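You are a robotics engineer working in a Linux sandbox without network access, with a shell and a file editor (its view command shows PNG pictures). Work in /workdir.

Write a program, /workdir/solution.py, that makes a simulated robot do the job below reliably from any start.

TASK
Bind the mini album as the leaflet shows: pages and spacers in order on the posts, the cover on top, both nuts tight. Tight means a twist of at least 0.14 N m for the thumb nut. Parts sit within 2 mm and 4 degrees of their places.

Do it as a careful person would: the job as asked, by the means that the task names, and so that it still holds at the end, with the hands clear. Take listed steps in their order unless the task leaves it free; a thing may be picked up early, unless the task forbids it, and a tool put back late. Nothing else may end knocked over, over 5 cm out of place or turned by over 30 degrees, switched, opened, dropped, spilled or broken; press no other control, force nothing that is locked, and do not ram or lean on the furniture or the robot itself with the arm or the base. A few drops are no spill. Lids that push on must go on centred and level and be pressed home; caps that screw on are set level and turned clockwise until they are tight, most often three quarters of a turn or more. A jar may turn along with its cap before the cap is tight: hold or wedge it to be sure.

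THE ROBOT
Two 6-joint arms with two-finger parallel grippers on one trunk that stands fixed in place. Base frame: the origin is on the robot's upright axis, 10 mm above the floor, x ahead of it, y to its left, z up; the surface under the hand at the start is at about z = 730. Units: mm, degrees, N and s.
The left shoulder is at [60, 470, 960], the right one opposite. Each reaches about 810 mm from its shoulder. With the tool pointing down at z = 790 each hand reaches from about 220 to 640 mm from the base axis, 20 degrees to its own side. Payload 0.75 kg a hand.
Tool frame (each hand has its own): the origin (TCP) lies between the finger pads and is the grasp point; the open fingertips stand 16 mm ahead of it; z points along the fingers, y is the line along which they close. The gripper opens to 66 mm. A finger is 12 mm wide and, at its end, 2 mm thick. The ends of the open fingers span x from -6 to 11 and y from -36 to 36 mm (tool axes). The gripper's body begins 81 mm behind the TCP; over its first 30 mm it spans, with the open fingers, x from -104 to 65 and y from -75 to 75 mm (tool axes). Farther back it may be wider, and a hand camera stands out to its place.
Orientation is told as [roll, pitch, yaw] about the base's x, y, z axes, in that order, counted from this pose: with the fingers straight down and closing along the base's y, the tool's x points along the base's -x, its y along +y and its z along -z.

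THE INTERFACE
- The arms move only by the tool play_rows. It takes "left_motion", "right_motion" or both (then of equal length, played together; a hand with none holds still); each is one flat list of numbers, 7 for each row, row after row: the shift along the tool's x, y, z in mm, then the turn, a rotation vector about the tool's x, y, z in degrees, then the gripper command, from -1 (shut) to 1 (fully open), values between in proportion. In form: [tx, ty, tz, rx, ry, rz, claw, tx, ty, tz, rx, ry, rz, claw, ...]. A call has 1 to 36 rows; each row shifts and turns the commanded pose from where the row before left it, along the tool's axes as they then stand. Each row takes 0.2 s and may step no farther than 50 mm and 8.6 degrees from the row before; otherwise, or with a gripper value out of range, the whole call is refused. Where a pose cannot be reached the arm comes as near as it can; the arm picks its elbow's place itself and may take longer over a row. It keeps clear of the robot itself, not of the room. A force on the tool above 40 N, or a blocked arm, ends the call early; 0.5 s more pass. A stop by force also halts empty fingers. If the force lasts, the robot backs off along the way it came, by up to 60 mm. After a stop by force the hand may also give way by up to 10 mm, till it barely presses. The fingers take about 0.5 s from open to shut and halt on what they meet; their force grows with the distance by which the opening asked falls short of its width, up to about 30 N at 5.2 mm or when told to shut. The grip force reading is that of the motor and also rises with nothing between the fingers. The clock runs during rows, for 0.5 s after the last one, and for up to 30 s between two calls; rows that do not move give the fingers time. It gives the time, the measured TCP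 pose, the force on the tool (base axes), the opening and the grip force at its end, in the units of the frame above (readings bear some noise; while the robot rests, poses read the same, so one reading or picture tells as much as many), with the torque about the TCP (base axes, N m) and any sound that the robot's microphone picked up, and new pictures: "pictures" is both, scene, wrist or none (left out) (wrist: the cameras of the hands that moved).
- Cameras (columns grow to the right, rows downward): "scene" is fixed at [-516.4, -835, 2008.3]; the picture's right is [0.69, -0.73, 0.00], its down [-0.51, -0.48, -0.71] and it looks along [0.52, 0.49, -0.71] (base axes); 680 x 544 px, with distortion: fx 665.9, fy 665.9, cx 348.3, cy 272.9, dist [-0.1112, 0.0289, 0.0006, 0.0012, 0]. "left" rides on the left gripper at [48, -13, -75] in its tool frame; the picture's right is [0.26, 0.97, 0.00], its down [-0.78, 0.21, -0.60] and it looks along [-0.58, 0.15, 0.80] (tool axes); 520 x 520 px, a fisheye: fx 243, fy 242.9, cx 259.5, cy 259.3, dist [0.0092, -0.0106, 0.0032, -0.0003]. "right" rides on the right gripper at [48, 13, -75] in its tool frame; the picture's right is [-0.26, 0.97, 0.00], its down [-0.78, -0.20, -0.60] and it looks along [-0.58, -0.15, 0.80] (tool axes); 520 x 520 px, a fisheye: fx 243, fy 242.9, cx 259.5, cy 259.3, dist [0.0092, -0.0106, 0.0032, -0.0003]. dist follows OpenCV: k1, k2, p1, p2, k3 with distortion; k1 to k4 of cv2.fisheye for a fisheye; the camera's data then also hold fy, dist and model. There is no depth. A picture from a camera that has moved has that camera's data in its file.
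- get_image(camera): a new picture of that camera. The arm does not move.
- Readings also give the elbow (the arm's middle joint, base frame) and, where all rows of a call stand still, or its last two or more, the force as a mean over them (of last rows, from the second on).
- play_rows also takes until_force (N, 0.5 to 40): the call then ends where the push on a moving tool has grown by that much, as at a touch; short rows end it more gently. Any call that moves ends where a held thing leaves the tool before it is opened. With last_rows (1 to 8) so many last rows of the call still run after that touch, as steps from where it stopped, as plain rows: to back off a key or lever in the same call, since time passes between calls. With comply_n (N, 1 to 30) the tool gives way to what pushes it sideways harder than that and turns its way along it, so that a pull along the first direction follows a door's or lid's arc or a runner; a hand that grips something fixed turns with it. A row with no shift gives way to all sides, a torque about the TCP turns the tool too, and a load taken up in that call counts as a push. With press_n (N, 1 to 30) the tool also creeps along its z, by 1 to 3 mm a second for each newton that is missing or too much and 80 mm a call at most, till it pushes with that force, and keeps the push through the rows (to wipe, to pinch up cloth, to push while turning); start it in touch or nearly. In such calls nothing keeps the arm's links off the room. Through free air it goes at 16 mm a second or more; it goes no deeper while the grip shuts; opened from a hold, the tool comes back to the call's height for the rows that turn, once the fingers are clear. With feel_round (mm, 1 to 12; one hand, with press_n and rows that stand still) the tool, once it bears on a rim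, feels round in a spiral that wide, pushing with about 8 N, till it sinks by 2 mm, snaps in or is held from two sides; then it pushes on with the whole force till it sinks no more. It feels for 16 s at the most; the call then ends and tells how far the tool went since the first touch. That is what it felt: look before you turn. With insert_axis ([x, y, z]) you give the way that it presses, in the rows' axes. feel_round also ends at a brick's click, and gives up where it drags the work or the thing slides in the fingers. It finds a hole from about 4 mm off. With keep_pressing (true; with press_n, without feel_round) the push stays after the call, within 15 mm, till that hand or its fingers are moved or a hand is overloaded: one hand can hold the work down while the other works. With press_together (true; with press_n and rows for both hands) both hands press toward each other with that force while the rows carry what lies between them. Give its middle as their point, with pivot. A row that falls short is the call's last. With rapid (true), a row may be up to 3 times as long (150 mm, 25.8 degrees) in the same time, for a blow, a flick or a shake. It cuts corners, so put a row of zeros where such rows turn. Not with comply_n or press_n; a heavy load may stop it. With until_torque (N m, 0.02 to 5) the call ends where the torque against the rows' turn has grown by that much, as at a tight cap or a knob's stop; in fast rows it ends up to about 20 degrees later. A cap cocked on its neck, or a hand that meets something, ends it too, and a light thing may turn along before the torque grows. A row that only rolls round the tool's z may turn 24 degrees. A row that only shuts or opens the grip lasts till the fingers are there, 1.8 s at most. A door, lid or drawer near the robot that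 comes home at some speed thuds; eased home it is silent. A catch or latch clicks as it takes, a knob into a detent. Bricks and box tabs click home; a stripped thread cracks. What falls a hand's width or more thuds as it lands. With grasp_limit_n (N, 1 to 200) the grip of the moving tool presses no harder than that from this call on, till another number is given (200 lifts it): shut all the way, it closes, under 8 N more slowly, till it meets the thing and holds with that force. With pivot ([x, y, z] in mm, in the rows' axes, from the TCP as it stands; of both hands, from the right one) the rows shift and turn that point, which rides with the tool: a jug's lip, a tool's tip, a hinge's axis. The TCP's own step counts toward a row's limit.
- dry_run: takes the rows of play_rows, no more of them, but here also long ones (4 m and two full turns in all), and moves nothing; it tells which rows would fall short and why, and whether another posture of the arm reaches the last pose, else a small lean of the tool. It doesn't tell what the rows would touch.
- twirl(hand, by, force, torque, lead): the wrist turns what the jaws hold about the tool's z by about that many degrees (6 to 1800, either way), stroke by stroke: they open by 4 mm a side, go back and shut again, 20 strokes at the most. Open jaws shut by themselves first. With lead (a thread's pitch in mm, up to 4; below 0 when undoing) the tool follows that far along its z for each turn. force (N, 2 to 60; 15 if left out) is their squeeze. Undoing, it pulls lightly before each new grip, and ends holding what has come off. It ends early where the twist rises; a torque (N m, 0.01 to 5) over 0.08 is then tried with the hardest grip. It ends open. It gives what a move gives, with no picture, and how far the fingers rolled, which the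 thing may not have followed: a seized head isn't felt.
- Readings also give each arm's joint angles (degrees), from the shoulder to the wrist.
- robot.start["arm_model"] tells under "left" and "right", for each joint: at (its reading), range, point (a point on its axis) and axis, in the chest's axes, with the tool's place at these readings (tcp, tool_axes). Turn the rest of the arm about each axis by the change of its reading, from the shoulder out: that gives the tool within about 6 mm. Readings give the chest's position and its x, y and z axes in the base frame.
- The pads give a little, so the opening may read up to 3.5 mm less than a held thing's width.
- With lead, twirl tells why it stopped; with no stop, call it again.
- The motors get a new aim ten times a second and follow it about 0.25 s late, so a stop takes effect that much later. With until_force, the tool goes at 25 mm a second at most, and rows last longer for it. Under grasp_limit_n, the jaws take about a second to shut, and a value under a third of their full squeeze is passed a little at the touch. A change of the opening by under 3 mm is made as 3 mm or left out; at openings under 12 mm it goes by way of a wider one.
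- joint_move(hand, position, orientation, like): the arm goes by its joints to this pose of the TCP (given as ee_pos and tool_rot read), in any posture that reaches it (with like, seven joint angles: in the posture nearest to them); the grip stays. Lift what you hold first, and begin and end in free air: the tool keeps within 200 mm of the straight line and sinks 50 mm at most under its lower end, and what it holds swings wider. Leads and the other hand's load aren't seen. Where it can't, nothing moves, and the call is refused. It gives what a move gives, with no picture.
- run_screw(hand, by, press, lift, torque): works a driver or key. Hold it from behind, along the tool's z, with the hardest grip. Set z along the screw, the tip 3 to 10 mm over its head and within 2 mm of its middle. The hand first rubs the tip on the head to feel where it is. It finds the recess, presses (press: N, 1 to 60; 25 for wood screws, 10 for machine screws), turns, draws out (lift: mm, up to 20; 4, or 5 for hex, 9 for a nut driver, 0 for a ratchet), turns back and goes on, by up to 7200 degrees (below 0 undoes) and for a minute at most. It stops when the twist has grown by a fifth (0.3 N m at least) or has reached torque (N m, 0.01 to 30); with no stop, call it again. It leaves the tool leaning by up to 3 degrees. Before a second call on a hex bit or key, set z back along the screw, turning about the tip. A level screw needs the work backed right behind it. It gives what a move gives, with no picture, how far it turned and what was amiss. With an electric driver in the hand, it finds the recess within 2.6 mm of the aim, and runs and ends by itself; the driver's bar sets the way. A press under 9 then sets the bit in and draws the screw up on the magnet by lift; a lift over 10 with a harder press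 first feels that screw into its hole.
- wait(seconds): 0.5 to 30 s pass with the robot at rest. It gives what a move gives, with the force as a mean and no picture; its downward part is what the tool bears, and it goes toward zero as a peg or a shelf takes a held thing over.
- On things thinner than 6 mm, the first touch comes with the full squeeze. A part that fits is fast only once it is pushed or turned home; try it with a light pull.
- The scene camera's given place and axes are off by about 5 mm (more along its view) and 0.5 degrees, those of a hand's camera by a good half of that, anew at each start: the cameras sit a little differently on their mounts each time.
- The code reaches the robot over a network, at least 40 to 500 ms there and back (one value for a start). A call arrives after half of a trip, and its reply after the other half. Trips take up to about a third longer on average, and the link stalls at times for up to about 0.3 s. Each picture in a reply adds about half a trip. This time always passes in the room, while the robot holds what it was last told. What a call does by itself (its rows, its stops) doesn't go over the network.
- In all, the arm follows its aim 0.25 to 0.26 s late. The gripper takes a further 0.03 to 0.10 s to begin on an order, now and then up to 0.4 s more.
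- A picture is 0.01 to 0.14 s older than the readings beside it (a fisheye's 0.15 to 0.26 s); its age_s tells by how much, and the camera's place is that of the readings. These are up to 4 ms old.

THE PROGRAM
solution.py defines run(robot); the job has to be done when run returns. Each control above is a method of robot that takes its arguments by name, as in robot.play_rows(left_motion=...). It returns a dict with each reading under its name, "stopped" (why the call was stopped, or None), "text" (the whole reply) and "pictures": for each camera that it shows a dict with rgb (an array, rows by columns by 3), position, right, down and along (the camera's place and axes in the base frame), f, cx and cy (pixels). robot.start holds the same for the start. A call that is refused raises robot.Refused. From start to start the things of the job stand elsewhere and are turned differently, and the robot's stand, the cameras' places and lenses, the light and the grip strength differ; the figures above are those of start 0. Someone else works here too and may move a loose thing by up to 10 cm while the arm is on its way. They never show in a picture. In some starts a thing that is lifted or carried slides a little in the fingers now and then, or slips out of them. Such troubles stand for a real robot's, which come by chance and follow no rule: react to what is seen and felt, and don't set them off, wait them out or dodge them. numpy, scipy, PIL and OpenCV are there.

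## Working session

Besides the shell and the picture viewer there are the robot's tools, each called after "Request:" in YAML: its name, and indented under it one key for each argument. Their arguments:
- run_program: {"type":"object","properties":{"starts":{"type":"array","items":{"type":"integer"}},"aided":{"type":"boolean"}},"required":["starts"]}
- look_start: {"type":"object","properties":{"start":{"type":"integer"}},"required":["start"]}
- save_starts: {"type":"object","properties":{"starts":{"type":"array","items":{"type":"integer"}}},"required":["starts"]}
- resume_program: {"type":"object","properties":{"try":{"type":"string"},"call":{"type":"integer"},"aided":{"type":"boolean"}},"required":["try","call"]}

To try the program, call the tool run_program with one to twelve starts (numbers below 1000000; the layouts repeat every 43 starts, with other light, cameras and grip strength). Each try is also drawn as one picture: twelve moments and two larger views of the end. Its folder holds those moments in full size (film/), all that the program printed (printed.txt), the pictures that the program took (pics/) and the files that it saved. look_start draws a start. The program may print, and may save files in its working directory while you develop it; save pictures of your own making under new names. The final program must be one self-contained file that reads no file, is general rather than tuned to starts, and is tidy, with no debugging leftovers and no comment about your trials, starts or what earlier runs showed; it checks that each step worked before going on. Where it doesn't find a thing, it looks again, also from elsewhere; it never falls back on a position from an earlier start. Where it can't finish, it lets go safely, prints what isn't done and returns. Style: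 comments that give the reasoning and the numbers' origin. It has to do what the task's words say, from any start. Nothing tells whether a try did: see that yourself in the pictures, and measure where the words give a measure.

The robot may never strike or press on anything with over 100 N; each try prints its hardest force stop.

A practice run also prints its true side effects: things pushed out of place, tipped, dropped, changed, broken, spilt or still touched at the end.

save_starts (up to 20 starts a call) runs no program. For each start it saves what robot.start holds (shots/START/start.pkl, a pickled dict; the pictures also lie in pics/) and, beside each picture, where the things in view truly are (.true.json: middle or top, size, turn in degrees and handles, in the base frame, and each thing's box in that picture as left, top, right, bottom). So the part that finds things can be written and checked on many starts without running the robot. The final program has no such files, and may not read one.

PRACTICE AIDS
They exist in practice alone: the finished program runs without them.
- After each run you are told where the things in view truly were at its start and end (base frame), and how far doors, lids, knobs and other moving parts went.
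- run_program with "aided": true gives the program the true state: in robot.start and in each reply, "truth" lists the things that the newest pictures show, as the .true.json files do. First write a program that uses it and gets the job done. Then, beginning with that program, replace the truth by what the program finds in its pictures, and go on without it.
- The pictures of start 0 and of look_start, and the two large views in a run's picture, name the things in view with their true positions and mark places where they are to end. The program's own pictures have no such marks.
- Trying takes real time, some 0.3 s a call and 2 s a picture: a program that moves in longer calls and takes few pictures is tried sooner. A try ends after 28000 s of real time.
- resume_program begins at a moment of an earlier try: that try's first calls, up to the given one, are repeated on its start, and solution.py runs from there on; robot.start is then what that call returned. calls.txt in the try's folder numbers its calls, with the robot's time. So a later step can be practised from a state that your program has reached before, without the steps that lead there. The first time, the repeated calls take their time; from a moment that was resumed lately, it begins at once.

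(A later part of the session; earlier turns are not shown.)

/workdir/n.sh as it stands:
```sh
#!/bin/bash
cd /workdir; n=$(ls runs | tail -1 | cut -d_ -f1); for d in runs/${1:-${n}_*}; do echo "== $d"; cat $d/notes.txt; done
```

```bash
cd /workdir && cat src/d_nut.py src/e_arm.py
```

```text
# ---------------------------------------------------------------- seeing the nuts

def brassy(rgb):
    r, g, b = np.moveaxis(rgb, -1, 0)
    return (b < 0.4 * g - 2) & (r > 0.85 * g) & (r < 1.75 * g) & (g > 22)


class Patch:
    """The surroundings of a nut in one view, as rays from its middle.

    Brass mirrors what is round it, so its edges are unreliable.  Instead each pixel votes on
    whether it is nut, and a pose scores the votes that its silhouette encloses.
    """

    ANGLES = np.radians(np.arange(0, 360, 10))
    RAYS = np.c_[np.cos(ANGLES), np.sin(ANGLES)]
    RADII = np.arange(0.125, 22, 0.25)

    def __init__(self, view, seen, middle):
        self.middle, self.eye = np.array(middle, float), inv(seen)[:3, 3]
        self.sight = unit(self.middle - self.eye)
        self.plane = np.linalg.svd(self.sight[None])[2][1:]
        self.view, self.seen = view, seen
        pixels = self.pixels(self.middle + self.RAYS[:, None] * self.RADII[:, None] @ self.plane)
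        rgb, shown = sample(view.soft, pixels), view.shows(pixels)
        log = log_colour(rgb)
        log -= 0.8 * log.mean(-1, keepdims=True)                  # shade counts less than hue
        around = np.vstack([log[:, 68::6][shown[:, 68::6] & ~brassy(rgb[:, 68::6])], np.zeros(3)])
        unlike = norm(log[:, :, None] - around, axis=-1).min(-1)
        warm = (rgb[..., 0] > 0.9 * rgb[..., 1]) & (rgb[..., 2] < 0.85 * rgb[..., 1])
        glare = warm & (rgb[..., 0] > 200) & (rgb[..., 1] > 160)
        votes = np.clip(unlike / np.where(glare, 0.1, 0.25) - 1, -1, (glare | brassy(rgb)) * 1.2 - 0.2)
        self.enclosed = np.cumsum(votes * shown * self.RADII, 1) * 0.25 / (18 * NUT_R ** 2)
        self.shown, self.light = shown[:, :48].mean(), np.log(view.soft[..., 0] + 10)

    def pixels(self, points):
        return self.view.project(apply(self.seen, points))

    def support(self, centres, axes, radius):
        """How far discs reach along each ray."""
        scale = norm(self.middle - self.eye) / ((centres - self.eye) @ self.sight)
        rays = self.RAYS @ self.plane
        return scale[:, None] * ((centres - self.middle) @ rays.T
                                 + radius * np.sqrt(np.maximum(1 - (axes @ rays.T) ** 2, 0)))

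    def score(self, middles, axes):
        """For each pose of a nut: about 1 for its silhouette, and up to 0.5 for the end in view."""
        reach = np.max([self.support(middles + axes * (z - NUT_TOP / 2), axes, r) for z, r in NUT_PROFILE], 0)
        radius = np.min([np.roll(reach, k, 1) / np.cos(np.radians(10 * k)) for k in range(-5, 6)], 0)
        rows = np.broadcast_to(np.arange(36.0), radius.shape)
        votes = map_coordinates(self.enclosed, [rows, radius * 4 - 1], order=1, mode="nearest").sum(1)
        # The top is an even disc with a sharp rim; the collar has a dark hole in its middle.
        facing = axes @ self.sight
        first = unit(np.cross(axes, self.sight + 1e-6))
        ring = self.RAYS[::2] @ np.stack([first, np.cross(axes, first)], 1)
        end = (middles - np.sign(facing)[:, None] * axes * NUT_TOP / 2)[:, None]
        hole, collar, inner, outer = (sample(self.light, self.pixels(end + r * ring)) for r in (1.2, 4.6, 7.8, 9.8))
        top = np.tanh(abs(inner - outer) / 0.2).mean(1) - np.tanh(np.c_[hole, collar, inner].std(1) / 0.3)
        bottom = np.tanh((np.sort(collar, 1)[:, 3] - hole.mean(1) - 0.1) / 0.4)
        return votes + np.minimum(abs(facing), 0.5) * np.where(facing > 0, bottom, top)


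def climb(score, mean, spread, rounds=10):
    """The highest place of a function of many rows at once (a cross-entropy search)."""
    random, cov = np.random.default_rng(0), np.diag(np.square(spread) + 1e-12)
    for _ in range(rounds):
        tries = random.multivariate_normal(mean, cov, 250)
        best = tries[np.argsort(-score(tries))[:30]]
        mean, cov = best.mean(0), np.cov(best.T) * 1.4
    return mean, score(mean[None])[0]


def fit_nut(views, middle):
    """A loose nut's middle, its axis (from collar to top) and the fit's score, from several views."""
    def score(rows):
        return np.mean([p.score(rows[:, :3], unit(rows[:, 3:])) for p in patches], 0)

    for spread in (4, 2):
        patches = [Patch(view, view.mat, middle) for view in views]
        middle = climb(score, np.r_[middle, UP], [spread] * 3 + [0.5] * 3, 5)[0][:3]
    patches = [Patch(view, view.mat, middle) for view in views]
    row, value = max((climb(score, np.r_[middle, axis], [1, 1, 2, 0.3, 0.3, 0.3])
                      for axis in np.vstack([np.eye(3), -np.eye(3)])), key=lambda fit: fit[1])
    return row[:3], unit(row[3:]), value


def held_nut(view, guess):
    """A held nut's pose in the tip frame.  The pads centre it, but it may have slid along them."""
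    middle = expected = apply(guess, UP * NUT_TOP / 2) * [1, 0, 1]

    def score(rows):
        return patch.score(rows, np.tile(guess[:3, 2], (len(rows), 1))) - 0.03 * np.tanh(abs(rows - expected)[:, 2])

    for spread in (3, 1):
        patch = Patch(view, view.hand, middle)
        middle, value = climb(score, middle, (spread, 0.5, spread), 7)
    note('  held nut', value, middle, middle - expected)
    if value < 0.5:
        raise Trouble("the nut is not seen in the fingers")
    return pose(*middle - apply(guess, UP * NUT_TOP / 2)) @ guess


def in_plain_view(view, point):
    """Whether a nut at this point could not be overlooked."""
    around = apply(view.mat, point + box((-14, -14, -7), (14, 14, 7)))
    return view.shows(view.project(around)).all() and norm(around[0]) < 330


def nut_spots(view, ground, things):
    """The middles of the nuts in a view (ground: a map of heights; things: what is no loose nut)."""
    mask = (brassy(view.soft) & (view.clear > 0)).astype(np.uint8)
    _, _, stats, centres = cv2.connectedComponentsWithStats(mask)
    floor = np.dstack([GRID, ground + NUT_TOP / 2])[ground < 20]
    pixels, spots = view.project(apply(view.mat, floor)), []
    for area, centre in zip(stats[1:, cv2.CC_STAT_AREA], centres[1:]):
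        if area < 20:
            continue
        misses = norm(pixels - centre, axis=1)
        middle = floor[misses.argmin()]
        area = area * (norm(apply(view.mat, middle)) / view.lens["f"]) ** 2          # 300 mm2 from above
        if misses.min() > 4 or not 60 < area < 800 or abs(middle[0]) > 420:
            continue
        if any((abs(apply(inv(thing.pose), middle)) < thing.bodies[0][-1] + [0, 5, 25]).all() for thing in things):
            continue
        for spread in (4, 2):
            patch = Patch(view, view.mat, middle)
            row, value = climb(lambda rows: patch.score(rows[:, :3], unit(rows[:, 3:])),
                               np.r_[middle, UP], [spread, spread, 0, 0.4, 0.4, 0.4], 5)
            middle = row[:3]
        note('  spot', middle, area, value)
        if value > 0.6 and all(norm(middle - spot) > 15 for spot in spots):
            spots.append(middle)
    return spots


# ---------------------------------------------------------------- the arms

class Trouble(Exception):
    """A step did not work."""


# The tip frame lies between the fingertips, 16 mm ahead of the TCP.  Its z runs back up the
# fingers, the fingers close along its y, and the camera is on its -x side.
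TIP = pose(0, 0, 16) @ rot_y(180)
MOUNT = {"left": from_six([48, -13, -75, -31.09, -23.88, 72.46]),
         "right": from_six([48, 13, -75, -25.82, -33.42, 100.78])}
# Links, from the arm model and the readings: shoulder to elbow, elbow to wrist, wrist to TCP.
UPPER_ARM, FOREARM, HAND = (59.55, 0.0, 300.0), 300.0, 199.75
LOWEST = np.array([-170, -100, 14, -170, 12, -168.0])      # joint ranges less a margin, and short of
HIGHEST = np.array([170, 66.5, 165, 170, 122, 168.0])      # a straight elbow or wrist
BACKLASH = 0.07                                            # degrees either way, motor to link
CLEAR_HEIGHT = 55.0                                        # fingertips over the mat; nuts on the album reach 35
PARKED = {"left": (350, 390, 960, -45), "right": (350, -390, 960, 45)}     # x, y, z, yaw (base frame)


class Arm:
    """One arm, steered in the mat frame.

    The readings come from the motors and are some degrees off, so every picture in which the mat
    is found refines a model of these errors (a Kalman filter); what the model leaves unexplained
    in the newest picture is kept as `anchor` for the moves that follow it.
    """

    def __init__(self, robot, hand):
        self.robot, self.hand, self.side = robot, hand, 1 if hand == "left" else -1
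        self.shoulder = np.array([60.0, 470.0 * self.side, 960.0])
        self.camera = inv(MOUNT[hand]) @ TIP
        self.mat, self.anchor = np.eye(4), np.eye(4)
        # Errors: the mat's pose (6), joint zeros (6), sag (3), backlash (1), camera mount (6).
        self.errors = np.zeros(22)
        self.doubt = np.diag(np.square([40, 40, 25, 0.05, 0.05, 6, 1, 0.6, 1, 2.5, 2, 3,
                                        0.3, 0.8, 0.3, 0.5, 0.5, 0.5, 0.5, 0.2, 0.2, 0.2]))
        self.claw, self.q, self.slack = 1.0, None, np.zeros(6)
        self.read(robot.start)
        self.asked, self.gain = self.q.copy(), 0.7          # the joint angles that the motors aim for
        self.trail = np.zeros((2, 6))
        self.held, self.in_hand, self.held_gap, self.parked = None, None, None, False

    # ---- kinematics

    def links(self, q):
        """Base-frame poses of the six joints (each turning about its own axis) and of the tip."""
        s, m, out = -self.side, pose(*self.shoulder), []
        for step in (rot_z(s * q[0]), rot_y(q[1]), pose(*UPPER_ARM, turn=(0, q[2], 0)),
                     pose(0, 0, FOREARM, (0, 0, s * q[3])), rot_y(q[4]), rot_z(s * q[5]),
                     pose(0, 0, HAND) @ TIP):
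            m = m @ step
            out.append(m)
        return out

    def chain(self, q):
        return self.links(q)[-1]

    def jacobian(self, q):
        """The tip's shift (mm) and turn (degrees) in its own axes for a degree of each joint."""
        *joints, tip = self.links(q)
        axes = np.array([m[:3, 1] if k in (1, 2, 4) else -self.side * m[:3, 2] for k, m in enumerate(joints)])
        levers = tip[:3, 3] - np.array([m[:3, 3] for m in joints])
        return np.vstack([(np.radians(np.cross(axes, levers)) @ tip[:3, :3]).T, (axes @ tip[:3, :3]).T])

    def unchain(self, tip):
        """Joint angles for a base-frame pose of the tip, elbow up (straight where it's too far)."""
        tool, s, upper = tip @ inv(TIP), -self.side, norm(UPPER_ARM)
        w = tool[:3, 3] - HAND * tool[:3, 2] - self.shoulder
        bend = np.arccos(np.clip((w @ w - upper ** 2 - FOREARM ** 2) / (2 * upper * FOREARM), -1, 1))
        lean = np.arctan2(norm(w[:2]), w[2]) - np.arctan2(FOREARM * np.sin(bend), upper + FOREARM * np.cos(bend))
        crank = np.arctan2(UPPER_ARM[0], UPPER_ARM[2])
        swing, lean, bend = np.degrees([np.arctan2(w[1], w[0]), lean - crank, bend + crank])
        r = rot_y(-lean - bend) @ rot_z(-swing) @ tool
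        wrist = np.degrees([s * np.arctan2(r[1, 2], r[0, 2]), np.arccos(np.clip(r[2, 2], -1, 1)),
                            s * np.arctan2(r[2, 1], -r[2, 0])])
        return np.r_[s * swing, lean, bend, wrist]

    @staticmethod
    def loads(q):
        """Gravity's moments on shoulder, elbow and wrist, each about 1 with the arm stretched out."""
        a, b, c = np.sin(np.radians([q[1] + 11, q[1] + q[2], q[1] + q[2] + q[4]]))
        return a + 0.6 * b + 0.15 * c, b + 0.25 * c, c

    def bending(self, q, slack):
        """The matrix that takes errors[6:16] to the links' angles less the motors'."""
        return np.c_[np.eye(6), np.eye(6)[:, [1, 2, 4]] * self.loads(q), slack]

    def modelled(self, q, slack):
        true = q + slack + self.bending(q, slack) @ self.errors[6:16]
        return inv(self.mat @ from_six(self.errors[:6])) @ self.chain(true) @ from_six(self.errors[16:])

    @property
    def tip(self):
        """Where the tip frame is now."""
        return self.modelled(self.q, self.slack) @ self.anchor

    def joints_for(self, tip):
        base = self.mat @ from_six(self.errors[:6]) @ tip @ inv(from_six(self.errors[16:]) @ self.anchor)
        true = self.unchain(base)
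        return true - self.bending(true, np.zeros(6)) @ self.errors[6:16]

    def room(self, tip):
        """Degrees left to the nearest joint limit at a pose; below zero it is out of reach."""
        q = self.joints_for(tip)
        return min((q - LOWEST).min(), (HIGHEST - q).min())

    def from_base(self, m):
        return inv(self.mat @ from_six(self.errors[:6])) @ m

    def bearing(self, point):
        """The direction from the shoulder to a point."""
        x, y = point[:2] - self.from_base(pose(*self.shoulder))[:2, 3]
        return np.degrees(np.arctan2(y, x))

    def stretch(self, points):
        """The distance from the shoulder to points, seen from above."""
        return norm(points[..., :2] - self.from_base(pose(*self.shoulder))[:2, 3], axis=-1)

    # ---- readings and pictures

    def read(self, reply):
        """Take in a reply.  The joint angles come in steps of 0.1, so the TCP's pose refines them."""
        self.reply, h = reply, self.hand
        q = np.delete(np.array(reply[h + "_joint angles"], float), 2)
        roll, pitch, yaw = reply[h + "_tool_rot"]
        tip = pose(*reply[h + "_ee_pos"]) @ rot_z(yaw) @ rot_y(pitch) @ rot_x(roll) @ pose(0, 0, -16)
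        weight = 1 / np.repeat([0.15, 0.05], 3)
        rows = self.jacobian(q) * weight[:, None]
        q += np.linalg.solve(rows.T @ rows + np.eye(6) / 0.03 ** 2,
                             rows.T @ (to_six(inv(self.chain(q)) @ tip) * weight))
        if self.q is not None:
            turned_by = np.where(abs(q - self.q) > 0.05, q - self.q, 0)
            self.slack = np.clip(self.slack - turned_by, -BACKLASH, BACKLASH)
        self.q, self.gap = q, reply[h + "_finger_gap"]

    def picture(self):
        if self.hand not in self.reply["pictures"]:
            self.reply = dict(self.reply, pictures=self.robot.get_image(camera=self.hand)["pictures"])
        view = View(self.reply["pictures"][self.hand], self.gap, self.camera)
        self.reply = dict(self.reply, pictures={})
        return view

    def learn(self, tip):
        """Refine the model from a pose of the tip that a picture gave."""
        prior = self.errors.copy()
        for _ in range(3):
            guess = self.modelled(self.q, self.slack)
            r, p = guess[:3, :3], guess[:3, 3]
            by_mat = -np.block([[r.T, np.radians(r.T @ np.cross(np.eye(3), p).T)], [0 * r, r.T]])
            slope = np.c_[by_mat, self.jacobian(self.q) @ self.bending(self.q, self.slack), np.eye(6)]
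            noise = np.diag(np.repeat([0.5, 0.12], 3) ** 2)
            gain = self.doubt @ slope.T @ inv(slope @ self.doubt @ slope.T + noise)
            self.errors = prior + gain @ (to_six(inv(guess) @ tip) + slope @ (self.errors - prior))
        self.doubt -= gain @ slope @ self.doubt
        self.anchor = inv(self.modelled(self.q, self.slack)) @ tip

    def look(self, hidden=()):
        """A picture with the mat found in it.  `hidden`: corners of the things that cover the mat."""
        view = self.picture()
        guess, pivot = self.camera @ inv(self.tip), self.tip[:3, 3]
        whole = view.clear.copy()
        for corners in hidden:
            view.hide(apply(guess, corners))
        fit = Fit(view, guess, MAT_SHAPE, (2, 2, 2, 0.5, 0.5, 0.5), pivot)
        for spread in ((3, 3, 3, 1, 1, 1), (12, 12, 8, 3, 3, 3)):
            if fit.least < 0.65:
                seen = rough_fit(view, guess, MAT_SHAPE, spread, pivot, reach=4 * spread[0] + 4)
                fit = max(fit, Fit(view, seen, MAT_SHAPE, spread, pivot), key=lambda f: f.count)
        view.clear, view.fit = whole, fit
        view.placed = fit.least > 0.45 and fit.count > 50
        if view.placed:
            self.learn(inv(fit.seen) @ self.camera)
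        view.mat = self.camera @ inv(self.tip)
        return view

    # ---- moving

    def friction(self, q):
        """Per joint: how far it sags from its aim, and how far it trails it in either direction."""
        load = self.loads(q)[0]
        return (np.array([0, 0.95 * load - 0.55, 0, 0, 0, 0]),
                np.array([0.15, 0.55 + 0.47 * abs(load), 0.4, 0.2, 0.25, 0.15]))

    def send(self, aims, still=0, picture=False, **options):
        """Play rows that take the motors' aim through these joint angles, then `still` rows of rest."""
        rows, at = [], self.chain(self.asked) @ inv(TIP)
        for aim in aims:
            goal = self.chain(aim) @ inv(TIP)
            whole = to_six(inv(at) @ goal)
            parts = int(max(norm(whole[:3]) / 48, norm(whole[3:]) / 8.4)) + 1
            for left in range(parts, 0, -1):
                step = to_six(inv(at) @ goal) / left
                step = np.r_[step[:3].round(1), step[3:].round(2)]      # as the robot takes them
                at = at @ from_six(step)
                rows.append([*step, self.claw])
            self.asked = np.array(aim)
        rows += [[0.0] * 6 + [self.claw]] * (still + picture)
        self.parked = False
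        for k in range(0, len(rows), 36):
            if picture and k + 36 >= len(rows):
                options["pictures"] = "wrist"
            options[self.hand + "_motion"] = np.ravel(rows[k:k + 36]).tolist()
            self.read(self.robot.play_rows(**options))
            if self.reply["stopped"] or any("out of reach" in key for key in self.reply):
                self.forget_aim()
                raise Trouble(f"the {self.hand} arm was stopped ({self.reply['stopped'] or 'out of reach'})")

    def forget_aim(self):
        """After the robot has moved by itself its aim is unsure; the next moves will show it."""
        self.asked, self.gain = self.q - self.friction(self.q)[0], 0.7

    def follow(self, path, free=True, **options):
        """Move the joints along a path, each aimed ahead by as much as its friction holds it back."""
        aims, aim, last, way = [], self.asked.copy(), self.q.copy(), np.zeros(6)
        for q in path:
            sag, band = self.friction(q)
            go = (abs(q - last) > 0.05) | ((q - last) * way > 0)
            way[go], last[go] = np.sign(q - last)[go], q[go]
            aim[go] = (q - sag + band * way + np.where(way > 0, *self.trail))[go]
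            aims.append(aim.copy())
        self.send(aims, **options)
        if free:                       # what is left over shows how the aim and the friction truly stand
            over = np.clip(self.q - last, -2, 2) * abs(way)
            self.asked += self.gain * over
            self.trail -= 0.2 * np.clip(over, -0.6, 0.6) * [way > 0, way < 0]
            self.gain *= 0.5

    def move(self, *tips, step=35.0, **options):
        """Go through these poses of the tip on straight lines, `step` mm in each row at the most."""
        path, q, at = [], self.q, self.tip
        for tip in tips:
            if self.room(tip) < -3:
                raise Trouble("a pose is out of reach")
            goal = self.joints_for(tip)
            goal += BACKLASH * np.sign(goal - q - self.slack)
            a, b = self.chain(q), self.chain(goal)
            rows = int(max(norm(tip[:3, 3] - at[:3, 3]) / step, abs(goal - q).max() / 9,
                           norm(to_six(inv(a) @ b)[3:]) / 7.5)) + 1
            for share in np.arange(1, rows) / rows:
                between = self.chain(q + share * (goal - q))
                between[:3, 3] = a[:3, 3] + share * (b[:3, 3] - a[:3, 3])
                path.append(np.clip(self.unchain(between), LOWEST - 2, HIGHEST + 3))
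            path.append(goal)
            q, at = goal, tip
        before = path[-2] if len(path) > 1 else self.q      # ease in, or the arm overshoots
        path[-1:] = [q + share * (before - q) for share in (0.35, 0.1, 0)]
        self.follow(path, **options)

    def settle(self, goal, near, tries=4, points=((0, 0, 0),), above=1.5):
        """Nudge the hand till its `points` lie within `near` mm of their places, seen from above.

        The joints stick and slip by about a millimetre, so this goes by trial.  The wrist takes
        most of a nudge toward or from the shoulder, as it slips the least.  Returns the nudges made.
        """
        for count in range(tries + 1):
            miss = apply(goal, points) - apply(self.tip, points)
            if count == tries or (norm(miss[:, :2], axis=1).max() < near and miss[:, 2].mean() > -above):
                return count
            shift, turn = miss.mean(0), to_six(goal @ inv(self.tip))[3:]
            shift[:2] = 0.7 * shift[:2] + 0.3 * np.clip(shift[:2] / near, -1, 1)
            shift[2] = min(0, 0.7 * shift[2])
            out = rot_z(self.bearing(goal[:3, 3]))[:3, 0]
            turn = turn * [0.3, 0.3, 1] + np.cross(out, UP) * 0.6 * np.degrees(shift @ out / (HAND + 16))
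            step = np.linalg.solve(self.jacobian(self.q), (np.array([shift, turn]) @ self.tip[:3, :3]).ravel())
            self.send([self.asked + step / 2, self.asked + step])

    def sink(self, depth, **options):
        """Lower the aim straight down from where it is, which keeps a nudged hand on its line."""
        down = self.chain(self.q)[:3, :3] @ self.tip[2, :3] * -depth
        steps = np.linspace(0, 1, 3 + int(abs(depth) / 2))[1:]
        self.send([self.unchain(pose(*down * share) @ self.chain(self.asked)) for share in steps], **options)

    def grip(self, gap, still=3, **options):
        """Open or shut the fingers to a gap in mm (with no rows of rest: during the next move)."""
        self.claw = float(np.clip(gap / 33 - 1, -1, 1))
        self.send([], still, **options)

    def travel(self, *tips, **options):
        """Go to the first pose over the things on the mat, then through the others."""
        here, first = self.tip, tips[0]
        over = [raised(m, CLEAR_HEIGHT - m[2, 3]) for m in (here, first) if m[2, 3] < CLEAR_HEIGHT - 1]
        self.move(*over, *tips, **options)

    def park(self):
        x, y, z, yaw = PARKED[self.hand]
        if not self.parked:
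            self.travel(self.from_base(pose(x, y, z) @ rot_z(yaw)), step=48)
        self.parked = True
```

```bash
cd /workdir && cat src/f_bench.py src/g_job.py src/z_dev.py dev/x2.py dev/lib.py dev/show.py dev/nutdraw.py dev/w8.py
```

```text
# ---------------------------------------------------------------- what lies where

CELL = 2.0
GRID = np.stack(np.meshgrid(np.arange(-520, 520, CELL), np.arange(-400, 420, CELL)), -1)
# The robot's deck begins behind this base x and is this high (with a margin).  The leaflet stands
# beyond this y of the mat and leans back.
DECK_X, DECK_TOP, LEAFLET_Y = 182.0, 836.0, 222.0
# Places (x toward the arm's own side, y, z) from which a hand camera overlooks the mat.
OUTLOOKS = ((200, -20, 170), (110, -90, 130), (180, 70, 140), (340, -50, 140), (40, -40, 170), (330, 80, 140))


def cells(points):
    ij = np.rint((points[..., :2] - GRID[0, 0]) / CELL).astype(np.int32)
    return np.clip(ij, 0, np.array(GRID.shape[1::-1]) - 1)


def height_at(relief, points):
    ij = cells(np.asarray(points))
    return relief[ij[..., 1], ij[..., 0]]


def hand_points(gap):
    """Points on the outside of the fingers and of the gripper's body, in the tip frame."""
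    finger = [[x, gap / 2 + y, z] for z in (0, 6, 12, 20, 30, 43, 60)
              for x in (-8 - 0.2 * z, -3, 2 + 0.36 * z) for y in (0, 1 + 0.25 * z, 2 + 0.5 * z)]
    body = [[x, y, z] for x, z in ((-65, 100), (-25, 97), (25, 97), (104, 127), (104, 200), (-65, 200))
            for y in ((0, 40, 75) if abs(x) < 30 else (0, 30))]
    half = np.array(finger + body)
    return np.vstack([half, half * [1, -1, 1]])


def headroom(relief, tip, gap):
    """How far the hand could sink from a pose before it meets anything."""
    points = apply(tip, hand_points(gap))
    return (points[:, 2] - height_at(relief, points)).min()


class Bench:
    """The two arms, and all that is known of the things on the mat."""

    def __init__(self, robot):
        self.arms = [Arm(robot, hand) for hand in ("left", "right")]
        self.parts, self.nuts = kit_parts(), []
        self.back = self.parts[0]
        self.seats = {self.back: np.eye(4)}       # what is bound so far, and its pose on the back cover

    def use(self, arm):
        for other in self.arms:
            if other is not arm:
                other.park()

    def calibrate(self, arm):
        """Find how the camera sits on the hand and where the mat lies; return that view."""
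        self.use(arm)
        mount = None
        for x, y, z in ((380, 150, 960), (330, 220, 1000), (430, 120, 930), (400, 260, 1020)):
            arm.move(pose(x, y * arm.side, z) @ rot_z(-90 * arm.side), picture=True)
            view = arm.picture()
            if mount is None:
                mount = fit_fingers(view, arm.camera)
                if mount is None:
                    continue
                arm.camera = view.hand = arm.camera @ from_six(mount)
            fit = find_mat(view, arm.camera @ inv(arm.tip))
            if fit.least > 0.5 and fit.count > 200:
                mat = arm.tip @ inv(arm.camera) @ fit.seen
                arm.mat, view.mat = levelled(mat, mat[2, 3]), fit.seen
                arm.learn(inv(fit.seen) @ arm.camera)
                note('mat', arm.hand, fit.share, fit.least, fit.count, to_six(mat))
                return view
        raise Trouble("the mat was not found")

    def look(self, arm):
        """A view from where the hand is.  What it holds is measured anew, then masked."""
        held = arm.held
        if held:
            if arm.gap < arm.held_gap - 5:
                raise Trouble(f"the {held.name} slipped out of the fingers")
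            held.pose = arm.tip @ arm.in_hand
        view = arm.look([apply(thing.pose, body) for thing in self.parts + self.nuts for body in thing.bodies])
        if held:
            arm.in_hand = held_nut(view, arm.in_hand) if held in self.nuts else held_part(view, held, arm.in_hand)
            held.pose = arm.tip @ arm.in_hand
            for body in held.bodies:
                view.hide(apply(view.mat @ held.pose, body * 1.03))
        return view

    def locate(self, view, part):
        """Whether a loose part is seen about where it was; its pose is then refined."""
        for spread in ((4, 4, 0, 0, 0, 3), (5, 5, 3, 4, 2, 4)):
            fit = fit_part(view, part, view.mat @ part.pose, spread)
            note('  locate', part.name, fit.share, fit.least, fit.count, to_six(inv(view.mat @ part.pose) @ fit.seen))
            if fit.share > 0.7 and fit.least > 0.5 and fit.count > 25:
                part.pose = inv(view.mat) @ fit.seen
                return True
        return False

    def find(self, view, part):
        """Whether a loose part is seen anywhere in a view."""
        if self.locate(view, part):
            return True
        others = [other for other in self.parts if other is not part]
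        fit = find_part(view, part, others)
        note('  find', part.name, fit.share, fit.least, fit.count, to_six(inv(view.mat) @ fit.seen))
        if fit.share > 0.7 and fit.least > 0.55 and fit.count > 35:
            part.pose = inv(view.mat) @ fit.seen
            return True
        return False

    def outlooks(self, near):
        """Views of the mat from one place after another, those beside the point `near` first."""
        places = [(arm, pose(-x * arm.side, y, z)) for x, y, z in OUTLOOKS for arm in self.arms]
        for arm, place in sorted(places, key=lambda p: norm(p[1][:2, 3] + [60 * p[0].side, 0] - near[:2])):
            tip = place @ rot_z(arm.bearing(place[:3, 3]) - 15 * arm.side) @ rot_y(-10)
            if arm.room(tip) > 0 and not arm.held and headroom(self.relief(), tip, 66) > 20:
                self.use(arm)
                arm.grip(66, 0)
                arm.travel(tip, picture=True)
                view = self.look(arm)
                if view.placed:
                    yield view

    def search(self, part, views=()):
        """Look for a part in the views at hand, then from other places."""
        if not any(self.find(view, part) for view in chain(views, self.outlooks(part.pose[:3, 3]))):
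            raise Trouble(f"the {part.name} was not found")

    def spot_nuts(self, view):
        """Update the loose nuts from a view: keep those seen, drop those gone, add new ones."""
        fixed = [nut for nut in self.nuts if nut in self.seats or any(nut is arm.held for arm in self.arms)]
        spots = nut_spots(view, self.relief(self.nuts + self.parts), self.parts + fixed)
        loose = [nut for nut in self.nuts if nut not in fixed]
        kept = [nut for nut in loose if any(norm((spot - nut.middle)[:2]) < 15 for spot in spots)
                or not in_plain_view(view, nut.middle)]
        new = [Nut(spot) for spot in spots if all(norm((spot - nut.middle)[:2]) >= 15 for nut in kept)]
        self.nuts = fixed + kept + new
        note('  nuts', [nut.middle for nut in self.nuts])

    def search_nuts(self, views=(), near=(0, 100)):
        for view in chain(views, self.outlooks(np.array(near))):
            self.spot_nuts(view)
            if len(self.nuts) == 2:
                return

    @property
    def top(self):
        """The uppermost part on the posts."""
        return [part for part in self.parts if part in self.seats][-1]

    def locate_album(self, view):
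        """Whether the album is seen about where it was.  Layers have play, so the posts decide."""
        top = self.top
        seat = self.seats[top]
        fit = fit_part(view, top, view.mat @ self.back.pose @ seat, (4, 4, 0, 0, 0, 3))
        if fit.share < 0.55 or fit.least < 0.35 or fit.count < 20:
            note('  album not seen', fit.share, fit.least, fit.count)
            return False
        seen = fit.seen @ inv(seat)
        posts = Fit(view, seen, post_outlines(inv(seen)[:3, 3], seat[2, 3] + THICK),
                    (0.3, 0.3, 0.01, 0.01, 0.01, 0.25), np.array([0, HOLE_Y, 0]), (2.5, 2, 1.5))
        note('  album', fit.share, fit.least, to_six(inv(view.mat @ self.back.pose) @ seen), 'posts', posts.share, to_six(inv(seen) @ posts.seen)[[0, 1, 5]])
        self.set_album(levelled(inv(view.mat) @ posts.seen, self.back.pose[2, 3]))
        return True

    def set_album(self, back):
        for thing, seat in self.seats.items():
            thing.pose = back @ seat

    def relief(self, without=(), margin=0.0):
        """A map of heights over the mat: all that stands there, each wider by a margin."""
        relief = np.full(GRID.shape[:2], -MAT_THICK, np.float32)
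        bodies = [box((*-MAT_HALF, 0), (*MAT_HALF, 0)),
                  box((*PAD_MIDDLE - PAD_HALF, 0), (*PAD_MIDDLE + PAD_HALF, PAD_TOP))]
        bodies += [apply(part.slot, box((*-part.half * [0.8, 1], 0), (*part.half * [0.8, 1], 0)))
                   for part in self.parts[1:]]                                  # the risers
        bodies += [apply(thing.pose, body) for thing in self.parts + self.nuts if thing not in without
                   for body in thing.bodies]
        for body in sorted(bodies, key=lambda corners: corners[:, 2].max()):
            cv2.fillConvexPoly(relief, cv2.convexHull(cells(body)), float(body[:, 2].max()))
        beyond = GRID[..., 1] - LEAFLET_Y
        relief[beyond > 0] = 40 + 2.5 * beyond[beyond > 0]
        base = np.mean([inv(arm.from_base(np.eye(4))) for arm in self.arms], 0)
        relief[GRID @ base[0, :2] + base[0, 3] < DECK_X] = DECK_TOP - base[2, 3]
        return cv2.dilate(relief, np.ones((2 * int(margin / CELL) + 1,) * 2, np.uint8))

    def free_places(self, half, margin, without):
        """Places on the bare mat for a thing of this half size, with a margin for the fingers."""
        size = 2 * np.ceil(np.add(half, margin) / CELL).astype(int) + 1
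        relief = self.relief(without)
        free = cv2.dilate(relief, np.ones(size[::-1], np.uint8)) < 1
        free &= cv2.dilate(relief, np.ones((81, 81), np.uint8)) < 60      # 80 mm from the deck, for the hand
        free &= (abs(GRID) < MAT_HALF - half - 8).all(-1)
        return GRID[free]


# ---------------------------------------------------------------- taking and putting down

class Grasp:
    """A way to hold a thing: the tip's pose in its frame, its width there, and the way in."""

    def __init__(self, tip, width, cost=0.0, way_in=(0, 0, 12), near=1.5):
        self.tip, self.width, self.cost, self.way_in, self.near = tip, width, cost, way_in, near
        self.gap = min(width + 16, 66)


# The pads' middle is 3 mm to the camera's side of the hand's axis.
PAD_X = -3.0


def edge_grasps(part):
    """Grasps across a part's middle, where a push on both posts is balanced."""
    tab = 7.0 * (part.tab == 0)
    return [Grasp(pose(0, -tab / 2, -2.5) @ rot_z(flip) @ rot_y(-lean) @ pose(-PAD_X), part.width + tab,
                  abs(lean), near=1.5 - tab / 14)
            for flip in (0, 180) for lean in (0, 8, 16, 24, 30)]


def tab_grasps(part):
    """Grasps on the ends of a page's tab.  The hand can lean back, so it reaches much farther."""
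    if part.tab is None:
        return []
    return [Grasp(pose(part.tab, -26, 0) @ rot_z(90) @ rot_y(-lean) @ pose(-2), 40.0, lean, (0, -12, 3), 1.0)
            for lean in (30, 36, 42, 48)]


class Handler(Bench):
    """Picking things up and putting them down."""

    def ease(self, arm, tip, gap, relief):
        """The cost of a pose of the hand: infinite if out of reach or in collision."""
        room = min(arm.room(tip), arm.room(raised(tip, CLEAR_HEIGHT)) + 2)
        if room < 0 or headroom(relief, tip, gap) < -0.5:
            return np.inf
        return max(0, 15 - room) + abs(arm.joints_for(tip)[5]) / 20

    def on_floor(self, part, grasp, place):
        """The tip's pose for a grasp at a place, no lower than the floor under the fingers allows."""
        tip, ground = place @ grasp.tip, self.relief(self.parts + self.nuts)
        lowest = apply(tip, hand_points(grasp.gap)[hand_points(grasp.gap)[:, 2] < 1])
        return raised(tip, max(0, (height_at(ground, lowest) - lowest[:, 2]).max()))

    def plan(self, part, grasps, goal, arms=None):
        """The arm and grasp that best take a part from where it lies to a goal, or None."""
        relief, plans = self.relief([part]), []
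        for grasp in grasps:
            tips = [self.on_floor(part, grasp, place) for place in (part.pose, goal)]
            for arm in arms or self.arms:
                plans.append((grasp.cost + sum(self.ease(arm, tip, grasp.gap, relief) for tip in tips), arm, grasp))
        cost, arm, grasp = min(plans, key=lambda plan: plan[0], default=(np.inf, None, None))
        return (arm, grasp) if cost < np.inf else None

    def pick(self, arm, part, grasp):
        """Take a part, looking at it twice on the way in case it has been moved."""
        note('pick', part.name, arm.hand, to_six(grasp.tip))
        self.use(arm)
        arm.grip(grasp.gap, 0)
        way_in = pose(*part.pose[:3, :3] @ grasp.way_in)
        arm.travel(raised(way_in @ part.pose @ grasp.tip, 40), picture=True)
        for last in (False, True):
            if not self.locate(self.look(arm), part):
                raise Trouble(f"the {part.name} is not where it was")
            tip = self.on_floor(part, grasp, part.pose)
            if not last:
                arm.move(way_in @ tip, step=15, picture=True)
        arm.settle(way_in @ tip, grasp.near, above=4)
        if tip[2, 3] > (part.pose @ grasp.tip)[2, 3] + 1:       # it lies flat: the fingertips have to touch
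            arm.move(raised(tip, -1.5), step=5, free=False)
        else:
            arm.move(tip, step=5)
        arm.settle(tip, grasp.near + 1, 2)
        self.close(arm, part, grasp.width)

    def close(self, arm, thing, width):
        note('  at', to_six(inv(thing.pose) @ arm.tip), arm.reply[arm.hand + '_ft_force'])
        arm.grip(0, 4, picture=True)
        note('  gap', arm.gap, arm.reply[arm.hand + '_finger_force'])
        if not width - 4 < arm.gap < width + 2:              # the pads give by up to 3.5 mm
            raise Trouble(f"the fingers did not close on the {thing.name}")
        arm.held, arm.held_gap, arm.in_hand = thing, arm.gap, inv(arm.tip) @ thing.pose
        self.look(arm)
        arm.move(raised(arm.tip, 25), step=12)

    def release(self, arm, by=14):
        """Open the fingers and lift the hand clear."""
        arm.held.pose, arm.held = arm.tip @ arm.in_hand, None
        arm.grip(arm.gap + by)
        arm.move(raised(arm.tip, 15), raised(arm.tip, max(30, CLEAR_HEIGHT - arm.tip[2, 3])), step=15, picture=True)

    def put(self, arm, place):
        """Lay the held part down."""
        part = arm.held
        arm.travel(raised(place, 25) @ inv(arm.in_hand), picture=True)
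        self.look(arm)
        tip = place @ inv(arm.in_hand)
        arm.move(raised(tip, max(0, -headroom(self.relief([part]), tip, arm.gap + 14))), step=8, free=False)
        self.release(arm)
        part.pose = levelled(part.pose, place[2, 3])
        if not self.locate(self.look(arm), part):
            raise Trouble(f"the {part.name} is not where it was put")


# ---------------------------------------------------------------- binding

class Binder(Handler):

    def lay_back_cover(self):
        """Bring the back cover to where both hands can work upright over it."""
        back = self.back

        def stretch(places):
            return np.max([arm.stretch(places) for arm in self.arms], 0)

        places = self.free_places(back.half, (10, 22), [back])
        site = pose(*places[stretch(places).argmin()])
        note('site', to_six(site), stretch(places).min())
        plan = self.plan(back, edge_grasps(back), site)
        if not plan:
            raise Trouble("the back cover is out of reach")
        self.pick(plan[0], back, plan[1])
        self.put(plan[0], site)

    def thread(self, arm, seat, holes, aside):
        """Get the held thing's holes onto the posts.  They catch from 1 mm off, so it may take tries."""
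        thing = arm.held

        def tip(height):
            return self.back.pose @ levelled(seat, POST_TOP + height) @ inv(arm.in_hand)

        def heights():
            return apply(inv(self.back.pose) @ arm.tip @ arm.in_hand, holes)[:, 2] - POST_TOP

        for _ in range(12):
            arm.travel(pose(*aside) @ tip(24), picture=True)
            if not self.locate_album(self.look(arm)):
                raise Trouble("the album is not where it was")
            arm.move(tip(16), tip(4), step=20, picture=True)
            for _ in range(3):
                self.look(arm)
                if heights().min() < 0.5:
                    arm.move(tip(9), tip(4))
                nudges = arm.settle(tip(2), 0.6, 5, apply(arm.in_hand, holes))
                note('  hover', nudges, to_six(inv(tip(0) @ arm.in_hand) @ arm.tip @ arm.in_hand))
                if nudges < 3:
                    break
            arm.sink(heights().mean() + 7, picture=True)
            self.look(arm)
            note(' peck', heights(), to_six(inv(tip(0) @ arm.in_hand) @ thing.pose), arm.reply[arm.hand + '_ft_force'])
            if heights().max() < -2.5:
                return
            arm.move(raised(arm.tip, 14), step=6)
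        raise Trouble(f"the {thing.name} did not go onto the posts")

    def add_layer(self, part):
        seat = pose(0, HOLE_Y - part.hole_y, THICK * len(self.seats))
        plan = self.plan(part, edge_grasps(part), self.back.pose @ levelled(seat, POST_TOP + 8))
        if not plan:
            raise Trouble(f"the {part.name} is out of reach")
        arm, grasp = plan
        self.pick(arm, part, grasp)
        holes = [[x, part.hole_y, 0] for x in (-HOLE_X, HOLE_X)]
        aside = self.back.pose[:3, :3] @ [-30 * arm.side, 20 + part.width, 0]
        self.thread(arm, seat, holes, aside)
        low = arm.tip @ arm.in_hand
        drop = min(apply(low, part.bodies[0])[:, 2].min(), apply(arm.tip, hand_points(arm.gap))[:, 2].min() - 1.5)
        arm.move(raised(arm.tip, (self.back.pose @ seat)[2, 3] + 1.5 - drop), step=5, free=False)
        note('  low', to_six(inv(self.back.pose @ seat) @ arm.tip @ arm.in_hand), arm.reply[arm.hand + '_ft_force'])
        self.release(arm, 10)
        self.seats[part] = seat
        self.set_album(levelled(part.pose @ inv(seat), self.back.pose[2, 3]))
        view = self.look(arm)
        self.locate_album(view)
        fit = Fit(view, view.mat @ part.pose, part.shape, (3, 3, 3, 3, 3, 3))
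        note('LAYER', part.name, fit.share, to_six(inv(view.mat @ part.pose) @ fit.seen))


# ======== DEV OVERLAY
import pickle, sys, time, traceback
np.set_printoptions(suppress=True, precision=2, linewidth=220)
VIEWS, CALLS, NOTES = [], [], []
def note(*a):
    NOTES.append(f"[c{len(CALLS)} v{len(VIEWS)-1}] " + " ".join(f"{x:.2f}" if isinstance(x, (float, np.floating)) else str(x) for x in a))
class Spy:
    def __init__(s, r): s._r = r; s.start = r.start; s.Refused = r.Refused; s.last = r.start
    def __getattr__(s, n):
        f = getattr(s._r, n)
        def g(**k):
            r = f(**k); s.last = r
            CALLS.append((n, k, {a: b for a, b in r.items() if a != 'pictures'}))
            odd = [x for x in r if not x.startswith(('left_', 'right_', 'chest', 'left joints', 'right joints')) and x not in ('time', 'stopped', 'text', 'pictures', 'truth', 'taken')]
            if r.get('stopped') or odd: note('   !!', n, r.get('stopped'), {x: r[x] for x in odd})
            return r
        return g
_picture = Arm.picture
def picture(self):
    v = _picture(self); f = sys._getframe(1); st = []
    while f and f.f_code.co_name != 'run': st.append(f.f_code.co_name); f = f.f_back
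    v.info = dict(hand=self.hand, call=len(CALLS), stack=st[::-1], q=self.q.copy(), guess=self.tip, truth=getattr(self.robot, 'last', {}).get('truth'))
    v.fits = []
    if len(VIEWS) > 12: VIEWS[-12] = slim(VIEWS[-12])
    VIEWS.append(v); return v
Arm.picture = picture
_fit = Fit.__init__
def fit_init(self, view, seen, shape, *a, **k):
    _fit(self, view, seen, shape, *a, **k)
    if hasattr(view, 'fits') and hasattr(self, 'trace'): view.fits.append(dict(px=self.trace.pixels.astype(np.float32), found=self.found, share=self.share, seen=self.seen, mat=shape is MAT_SHAPE))
Fit.__init__ = fit_init
def slim(v):
    if isinstance(v, dict): return v
    return dict(v.info, lens=v.lens, gap=v.gap, cam=v.hand, mat=v.mat, fits=v.fits, placed=getattr(v, 'placed', None))
_run = run
def run(robot):
    t = time.process_time()
    try: _run(Spy(robot))
    except BaseException: note(traceback.format_exc()); print(traceback.format_exc()[-600:])
    finally:
        note('cpu', time.process_time() - t)
        open('notes.txt', 'w').write('\n'.join(NOTES) + '\n')
        pickle.dump(dict(views=[slim(v) for v in VIEWS], calls=CALLS), open('log.pkl', 'wb'))
def run(robot):
    s = Binder(robot)
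    for a in s.arms: a.park()
    views = [s.calibrate(a) for a in s.arms]
    for p in s.parts: s.search(p, views if p.pose[0, 3] < 0 else views[::-1])
    s.search_nuts(views)
    s.lay_back_cover()
    for p in s.parts[1:]: s.add_layer(p)
    for a in s.arms: a.park()
    note('STATE', to_six(s.back.pose))
import sys,pickle,glob,time,json,os
exec(''.join(open(f).read() for f in sorted(glob.glob('/workdir/src/[a-y]*.py'))))
np.set_printoptions(suppress=True,precision=2,linewidth=200)
def wr(f,im): cv2.imwrite(f,np.ascontiguousarray(np.clip(im,0,255).astype(np.uint8)[...,::-1]))
def tile(ims,c):
    ims=list(ims)+[ims[0]*0]*(-len(ims)%c);return np.vstack([np.hstack(ims[i:i+c]) for i in range(0,len(ims),c)])
TIPF=pose(0,0,16)@np.diag([-1.,1,-1,1])
MNT=dict(left=from_six([48,-13,-75,-31.09,-23.88,72.46]),right=from_six([48,13,-75,-25.82,-33.42,100.78]))
def readcam(p):
    u,_,v=np.linalg.svd(np.c_[p['right'],p['down'],p['along']]);M=np.eye(4);M[:3,:3]=u@v;M[:3,3]=p['position'];return M
def mkview(r,h): return View(r['pictures'][h],r[h+'_finger_gap'],inv(MNT[h])@TIPF)
def big(v,k=1): return cv2.resize(v.lens['rgb'],None,fx=k,fy=k,interpolation=cv2.INTER_CUBIC)
def dots(im,U,col,k=1,r=.8):
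    for u in U: cv2.circle(im,tuple((((u+.5)*k-.5)*16).astype(int).tolist()),int(r*16),col,-1,cv2.LINE_AA,4)
    return im
def drawfit(im,f,k=1):
    if hasattr(f,'trace'): dots(im,f.trace.pixels[f.found],(0,255,0),k);dots(im,f.trace.pixels[~f.found],(255,0,0),k)
    return im
def label(im,t): cv2.putText(im,t,(4,14),0,.45,(0,0,0),3);cv2.putText(im,t,(4,14),0,.45,(255,255,255),1);return im
def truths(s):
    T={}
    for c in ['scene','left','right']:
        for t in json.load(open(f'/workdir/shots/{s}/pics/000_{c}.true.json'))['things']: T[(t['name'],tuple(t['centre']))]=t
    b=[t for t in T.values() if t['name']=='album project board'][0]
    return pose(*b['centre'][:2],b['foot_top_z'][1]-8)@rot_z(b['yaw']),list(T.values())
from lib import *
def load(run): return pickle.load(open(glob.glob(f'/workdir/runs/{run}')[0]+'/log.pkl','rb'))
def view(d):
    v=View(d['lens'],d['gap'],d['cam']);v.mat=d['mat'];v.placed=d['placed'];return v
if __name__=='__main__':
    V=load(sys.argv[1])['views'];ims=[];opt=[a for a in sys.argv[2:] if a[0].isalpha()];k=2 if 'z' in opt else 1
    for i in [int(a) for a in sys.argv[2:] if not a[0].isalpha()]:
        d=V[i];im=cv2.resize(d['lens']['rgb'],None,fx=k,fy=k,interpolation=cv2.INTER_CUBIC)
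        if 'f' in opt:
            for f in d['fits']:
                if not f['mat'] or 'm' in opt: dots(im,f['px'][f['found']],(0,255,0),k);dots(im,f['px'][~f['found']],(255,0,0),k)
        im=im[100:720,200:840] if k==2 else im[:440]
        ims.append(label(np.ascontiguousarray(im),f"v{i%len(V)} c{d['call']} {d['hand']} {'>'.join(d['stack'][-4:-1])}"))
    wr('/workdir/dev/a.png',tile(ims,min(len(ims),2 if k==2 else 3)))
from show import *
import lib
def nutcrop(v,seen,m,a,t='',n=180,votes=False):
    p=Patch(v,seen,m);k=n/36;g=np.stack(np.meshgrid(*[(np.arange(n)-n/2)/k]*2),-1)
    x=unit(np.cross(seen[1,:3],p.sight));pl=np.array([x,np.cross(p.sight,x)])
    im=np.clip(sample(v.rgb,p.pixels(m+g@pl),cv2.INTER_CUBIC),0,255);im=(255*(im/255)**.7).astype(np.uint8)
    ac=np.linalg.svd(a[None])[2][1:]
    for (z,r),col in zip(np.array(lib.NUT_PROFILE)[[0,1,3]],((255,0,0),(0,255,255),(0,0,255))):
        P=m+a*(z-lib.NUT_TOP/2)+r*Patch.RAYS[::2]@ac;sc=norm(m-p.eye)/((P-p.eye)@p.sight);dots(im,(P-m)@pl.T*sc[:,None]*k+n/2,col,1,1)
    return label(im,t)
from show import *
import lib
OUT=pickle.load(open('nutviews.pkl','rb'));G=[]
for s,h,vs,nuts in OUT:
    V=[view(d) for d in vs if d['tag']=='nut']
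    for k in range(0,len(V),4):
        c,t=min(nuts,key=lambda n:norm(apply(V[k].mat,n[0])));G.append((s,V[k:k+4],c,t))
for s,V,c,t in G:
    o=[]
    for sub in(V,V[:3],V[1:3]):
        t0=time.time();m,a,sc=fit_nut(sub,c+[2,-2,3]);o+=[m-c if sub is V else '',round(np.degrees(np.arccos(a[2]))),round(np.degrees(np.arctan2(a[1],a[0]))),round(sc,2),'|']
    print(s,t,round(m[2],1),*o,round(time.time()-t0,2))
```

View /workdir/start0/pics/000_scene.png

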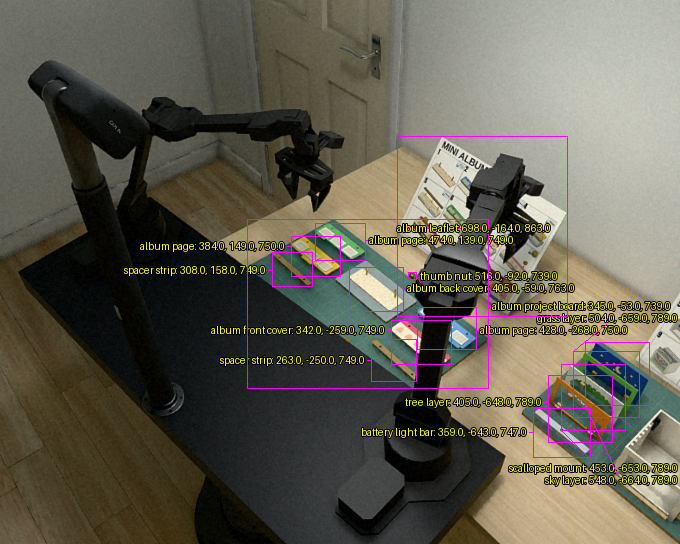

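```bash
cd /workdir && ./n.sh | cut -c1-200 | tail -75
```

```text
== runs/022_start2
[c3 v0] mat left 0.92 0.88 751.87 [433.33   0.52 744.75   0.18   1.24 -88.69]
[c5 v1] mat right 0.92 0.89 759.86 [422.18  -8.92 748.18  -0.64   0.92 -93.24]
[c5 v1]   locate back cover 0.91 0.85 81.17 [-0.2   0.24 -0.01  0.01 -0.   -0.01]
[c5 v1]   locate blue page 1.00 0.99 165.08 [ 0.09  0.04 -0.   -0.03  0.01 -0.07]
[c5 v1]   locate first spacer 1.00 0.98 96.11 [ 0.52 -0.24 -0.03  0.    0.   -0.06]
[c5 v1]   locate yellow page 0.99 0.97 178.24 [ 0.02  0.01  0.09 -0.01  0.    0.01]
[c5 v1]   locate second spacer 1.00 0.97 95.56 [ 0.13 -0.08 -0.02 -0.    0.   -0.07]
[c5 v1]   locate green page 0.99 0.98 156.08 [-0.1  -0.02  0.01 -0.02 -0.    0.  ]
[c5 v1]   locate front cover 1.00 0.99 138.77 [ 0.17  0.19  0.05  0.   -0.   -0.03]
[c5 v1]   spot [-221.97 -110.26    7.  ] 326.81 1.31
[c5 v1]   spot [ 200.15 -142.24    7.  ] 179.22 0.45
[c5 v1]   nuts [array([-221.97, -110.26,    7.  ])]
[c5 v1]   spot [-221.55 -111.7     7.  ] 150.11 0.33
[c5 v1]   nuts [array([-221.97, -110.26,    7.  ])]
[c7 v2]   nuts [array([-221.97, -110.26,    7.  ])]
[c9 v3]   nuts [array([-221.97, -110.26,    7.  ])]
[c11 v4]   nuts [array([-221.97, -110.26,    7.  ])]
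[c13 v5]   spot [ -20.96 -210.     -2.  ] 671.71 -0.69
[c13 v5]   spot [ -13.94 -237.82   -2.  ] 108.84 -0.80
[c13 v5]   nuts [array([-221.97, -110.26,    7.  ])]
[c15 v6]   nuts []
[c17 v7]   spot [ 200.31 -141.43    7.  ] 101.15 0.98
[c17 v7]   spot [  94.8  -208.28   -2.  ] 263.70 -0.72
[c17 v7]   nuts [array([ 200.31, -141.43,    7.  ])]
[c19 v8]   spot [-220.66 -111.35    7.  ] 363.05 1.40
[c19 v8]   nuts [array([ 200.31, -141.43,    7.  ]), array([-220.66, -111.35,    7.  ])]
[c19 v8] site [  -4. -130.    0.    0.    0.    0.] 527.41
[c19 v8] pick back cover right [ -2.88   0.    -1.67  25.05  -0.   178.25]
[c21 v9]   locate back cover 0.81 0.75 126.12 [ 0.36 -0.22  0.22  0.02  0.03 -0.12]
[c22 v10]   locate back cover 0.70 0.68 109.93 [-0.09 -0.1   0.12  0.03 -0.09  0.06]
[c23 v10]   at [  -3.22    0.67    2.47  -24.97    0.06 -178.21] [-5.3, -5.7, 5.9]
[c24 v10]   gap 48.60 27.40
[c24 v11]   held 0.74 0.76 [-0.25  0.14 -0.16 -0.33 -0.04 -0.05]
[c26 v12]   held 0.78 0.57 [ 0.08 -0.04  0.49 -0.01  0.39 -0.02]
[c29 v13]   locate back cover 0.77 0.73 118.91 [ 0.22  0.37  0.3   0.01  0.04 -0.1 ]
[c29 v13] pick blue page right [ -3.    0.   -2.5   0.    0.  180. ]
[c30 v14]   locate blue page 0.95 0.93 218.00 [-0.04 -0.08  0.04  0.01 -0.04  0.04]
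[c31 v15]   locate blue page 0.85 0.82 195.00 [ 0.    0.03 -0.08  0.01 -0.01  0.03]
[c32 v15]   at [  -4.3    -1.5    -3.45   -0.21   -0.78 -179.91] [0.5, -0.2, 3.2]
[c33 v15]   gap 48.80 26.90
[c33 v16]   held 0.89 0.87 [ 0.12 -1.86 -0.14  0.01  0.05 -0.05]
[c35 v17]   held 0.82 0.78 [-0.19  0.03 -0.21  0.11 -0.03 -0.  ]
[c35 v17]   album 0.79 0.87 [ 0.06  0.14  0.12 -0.06 -0.01  0.05] posts 0.97 [-0.    0.19  0.13]
[c36 v18]   held 0.83 0.78 [-0.03 -0.   -0.1  -0.01 -0.02  0.01]
[c38 v18]   hover 2 [ 0.06 -0.32  1.6   0.4  -0.3   0.27]
[c39 v19]   held 0.87 0.85 [ 0.19 -0.02  0.33 -0.14  0.07  0.01]
[c39 v19]  peck [-5.16 -4.87] [ 0.   -1.05 -5.1   0.29 -0.15  0.14] [2.2, 1.8, 3.5]
[c40 v19]   low [ 1.67 -0.4   6.75  0.4  -0.74  0.2 ] [-1.7, -3.7, 3.1]
[c42 v20]   album 0.85 0.81 [-0.17  0.08  0.02  0.06 -0.03  0.08] posts 0.64 [ 0.01  0.14 -0.07]
[c42 v20] LAYER blue page 0.83 [-0.08 -0.1  -0.1   0.96 -0.15  0.05]
[c42 v20] pick first spacer right [ -3.    0.   -2.5   0.    0.  180. ]
[c43 v21]   locate first spacer 0.83 0.79 96.00 [-0.46  0.07 -0.08 -0.    0.01  0.03]
[c44 v22]   locate first spacer 0.67 0.61 77.98 [-0.02  0.06 -0.13 -0.   -0.01  0.01]
[c44 v22]   locate first spacer 0.68 0.62 78.99 [-0.03  0.02 -0.25 -0.78  0.03  0.04]
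[c44 v22] Traceback (most recent call last):
  File "solution.py", line 1394, in run
    try: _run(Spy(robot))
         ~~~~^^^^^^^^^^^^
  File "solution.py", line 1352, in run
    for p in s.parts[1:]: s.add_layer(p)
                          ~~~~~~~~~~~^^^
  File "solution.py", line 1330, in add_layer
    self.pick(arm, part, grasp)
    ~~~~~~~~~^^^^^^^^^^^^^^^^^^
  File "solution.py", line 1232, in pick
    raise Trouble(f"the {part.name} is not where it was")
<run_path>.Trouble: the first spacer is not where it was

[c44 v22] cpu 3.50
```

```bash
cd /workdir && python dev/show.py '022*2' 22 10 f z
```

```text
(no output)
```

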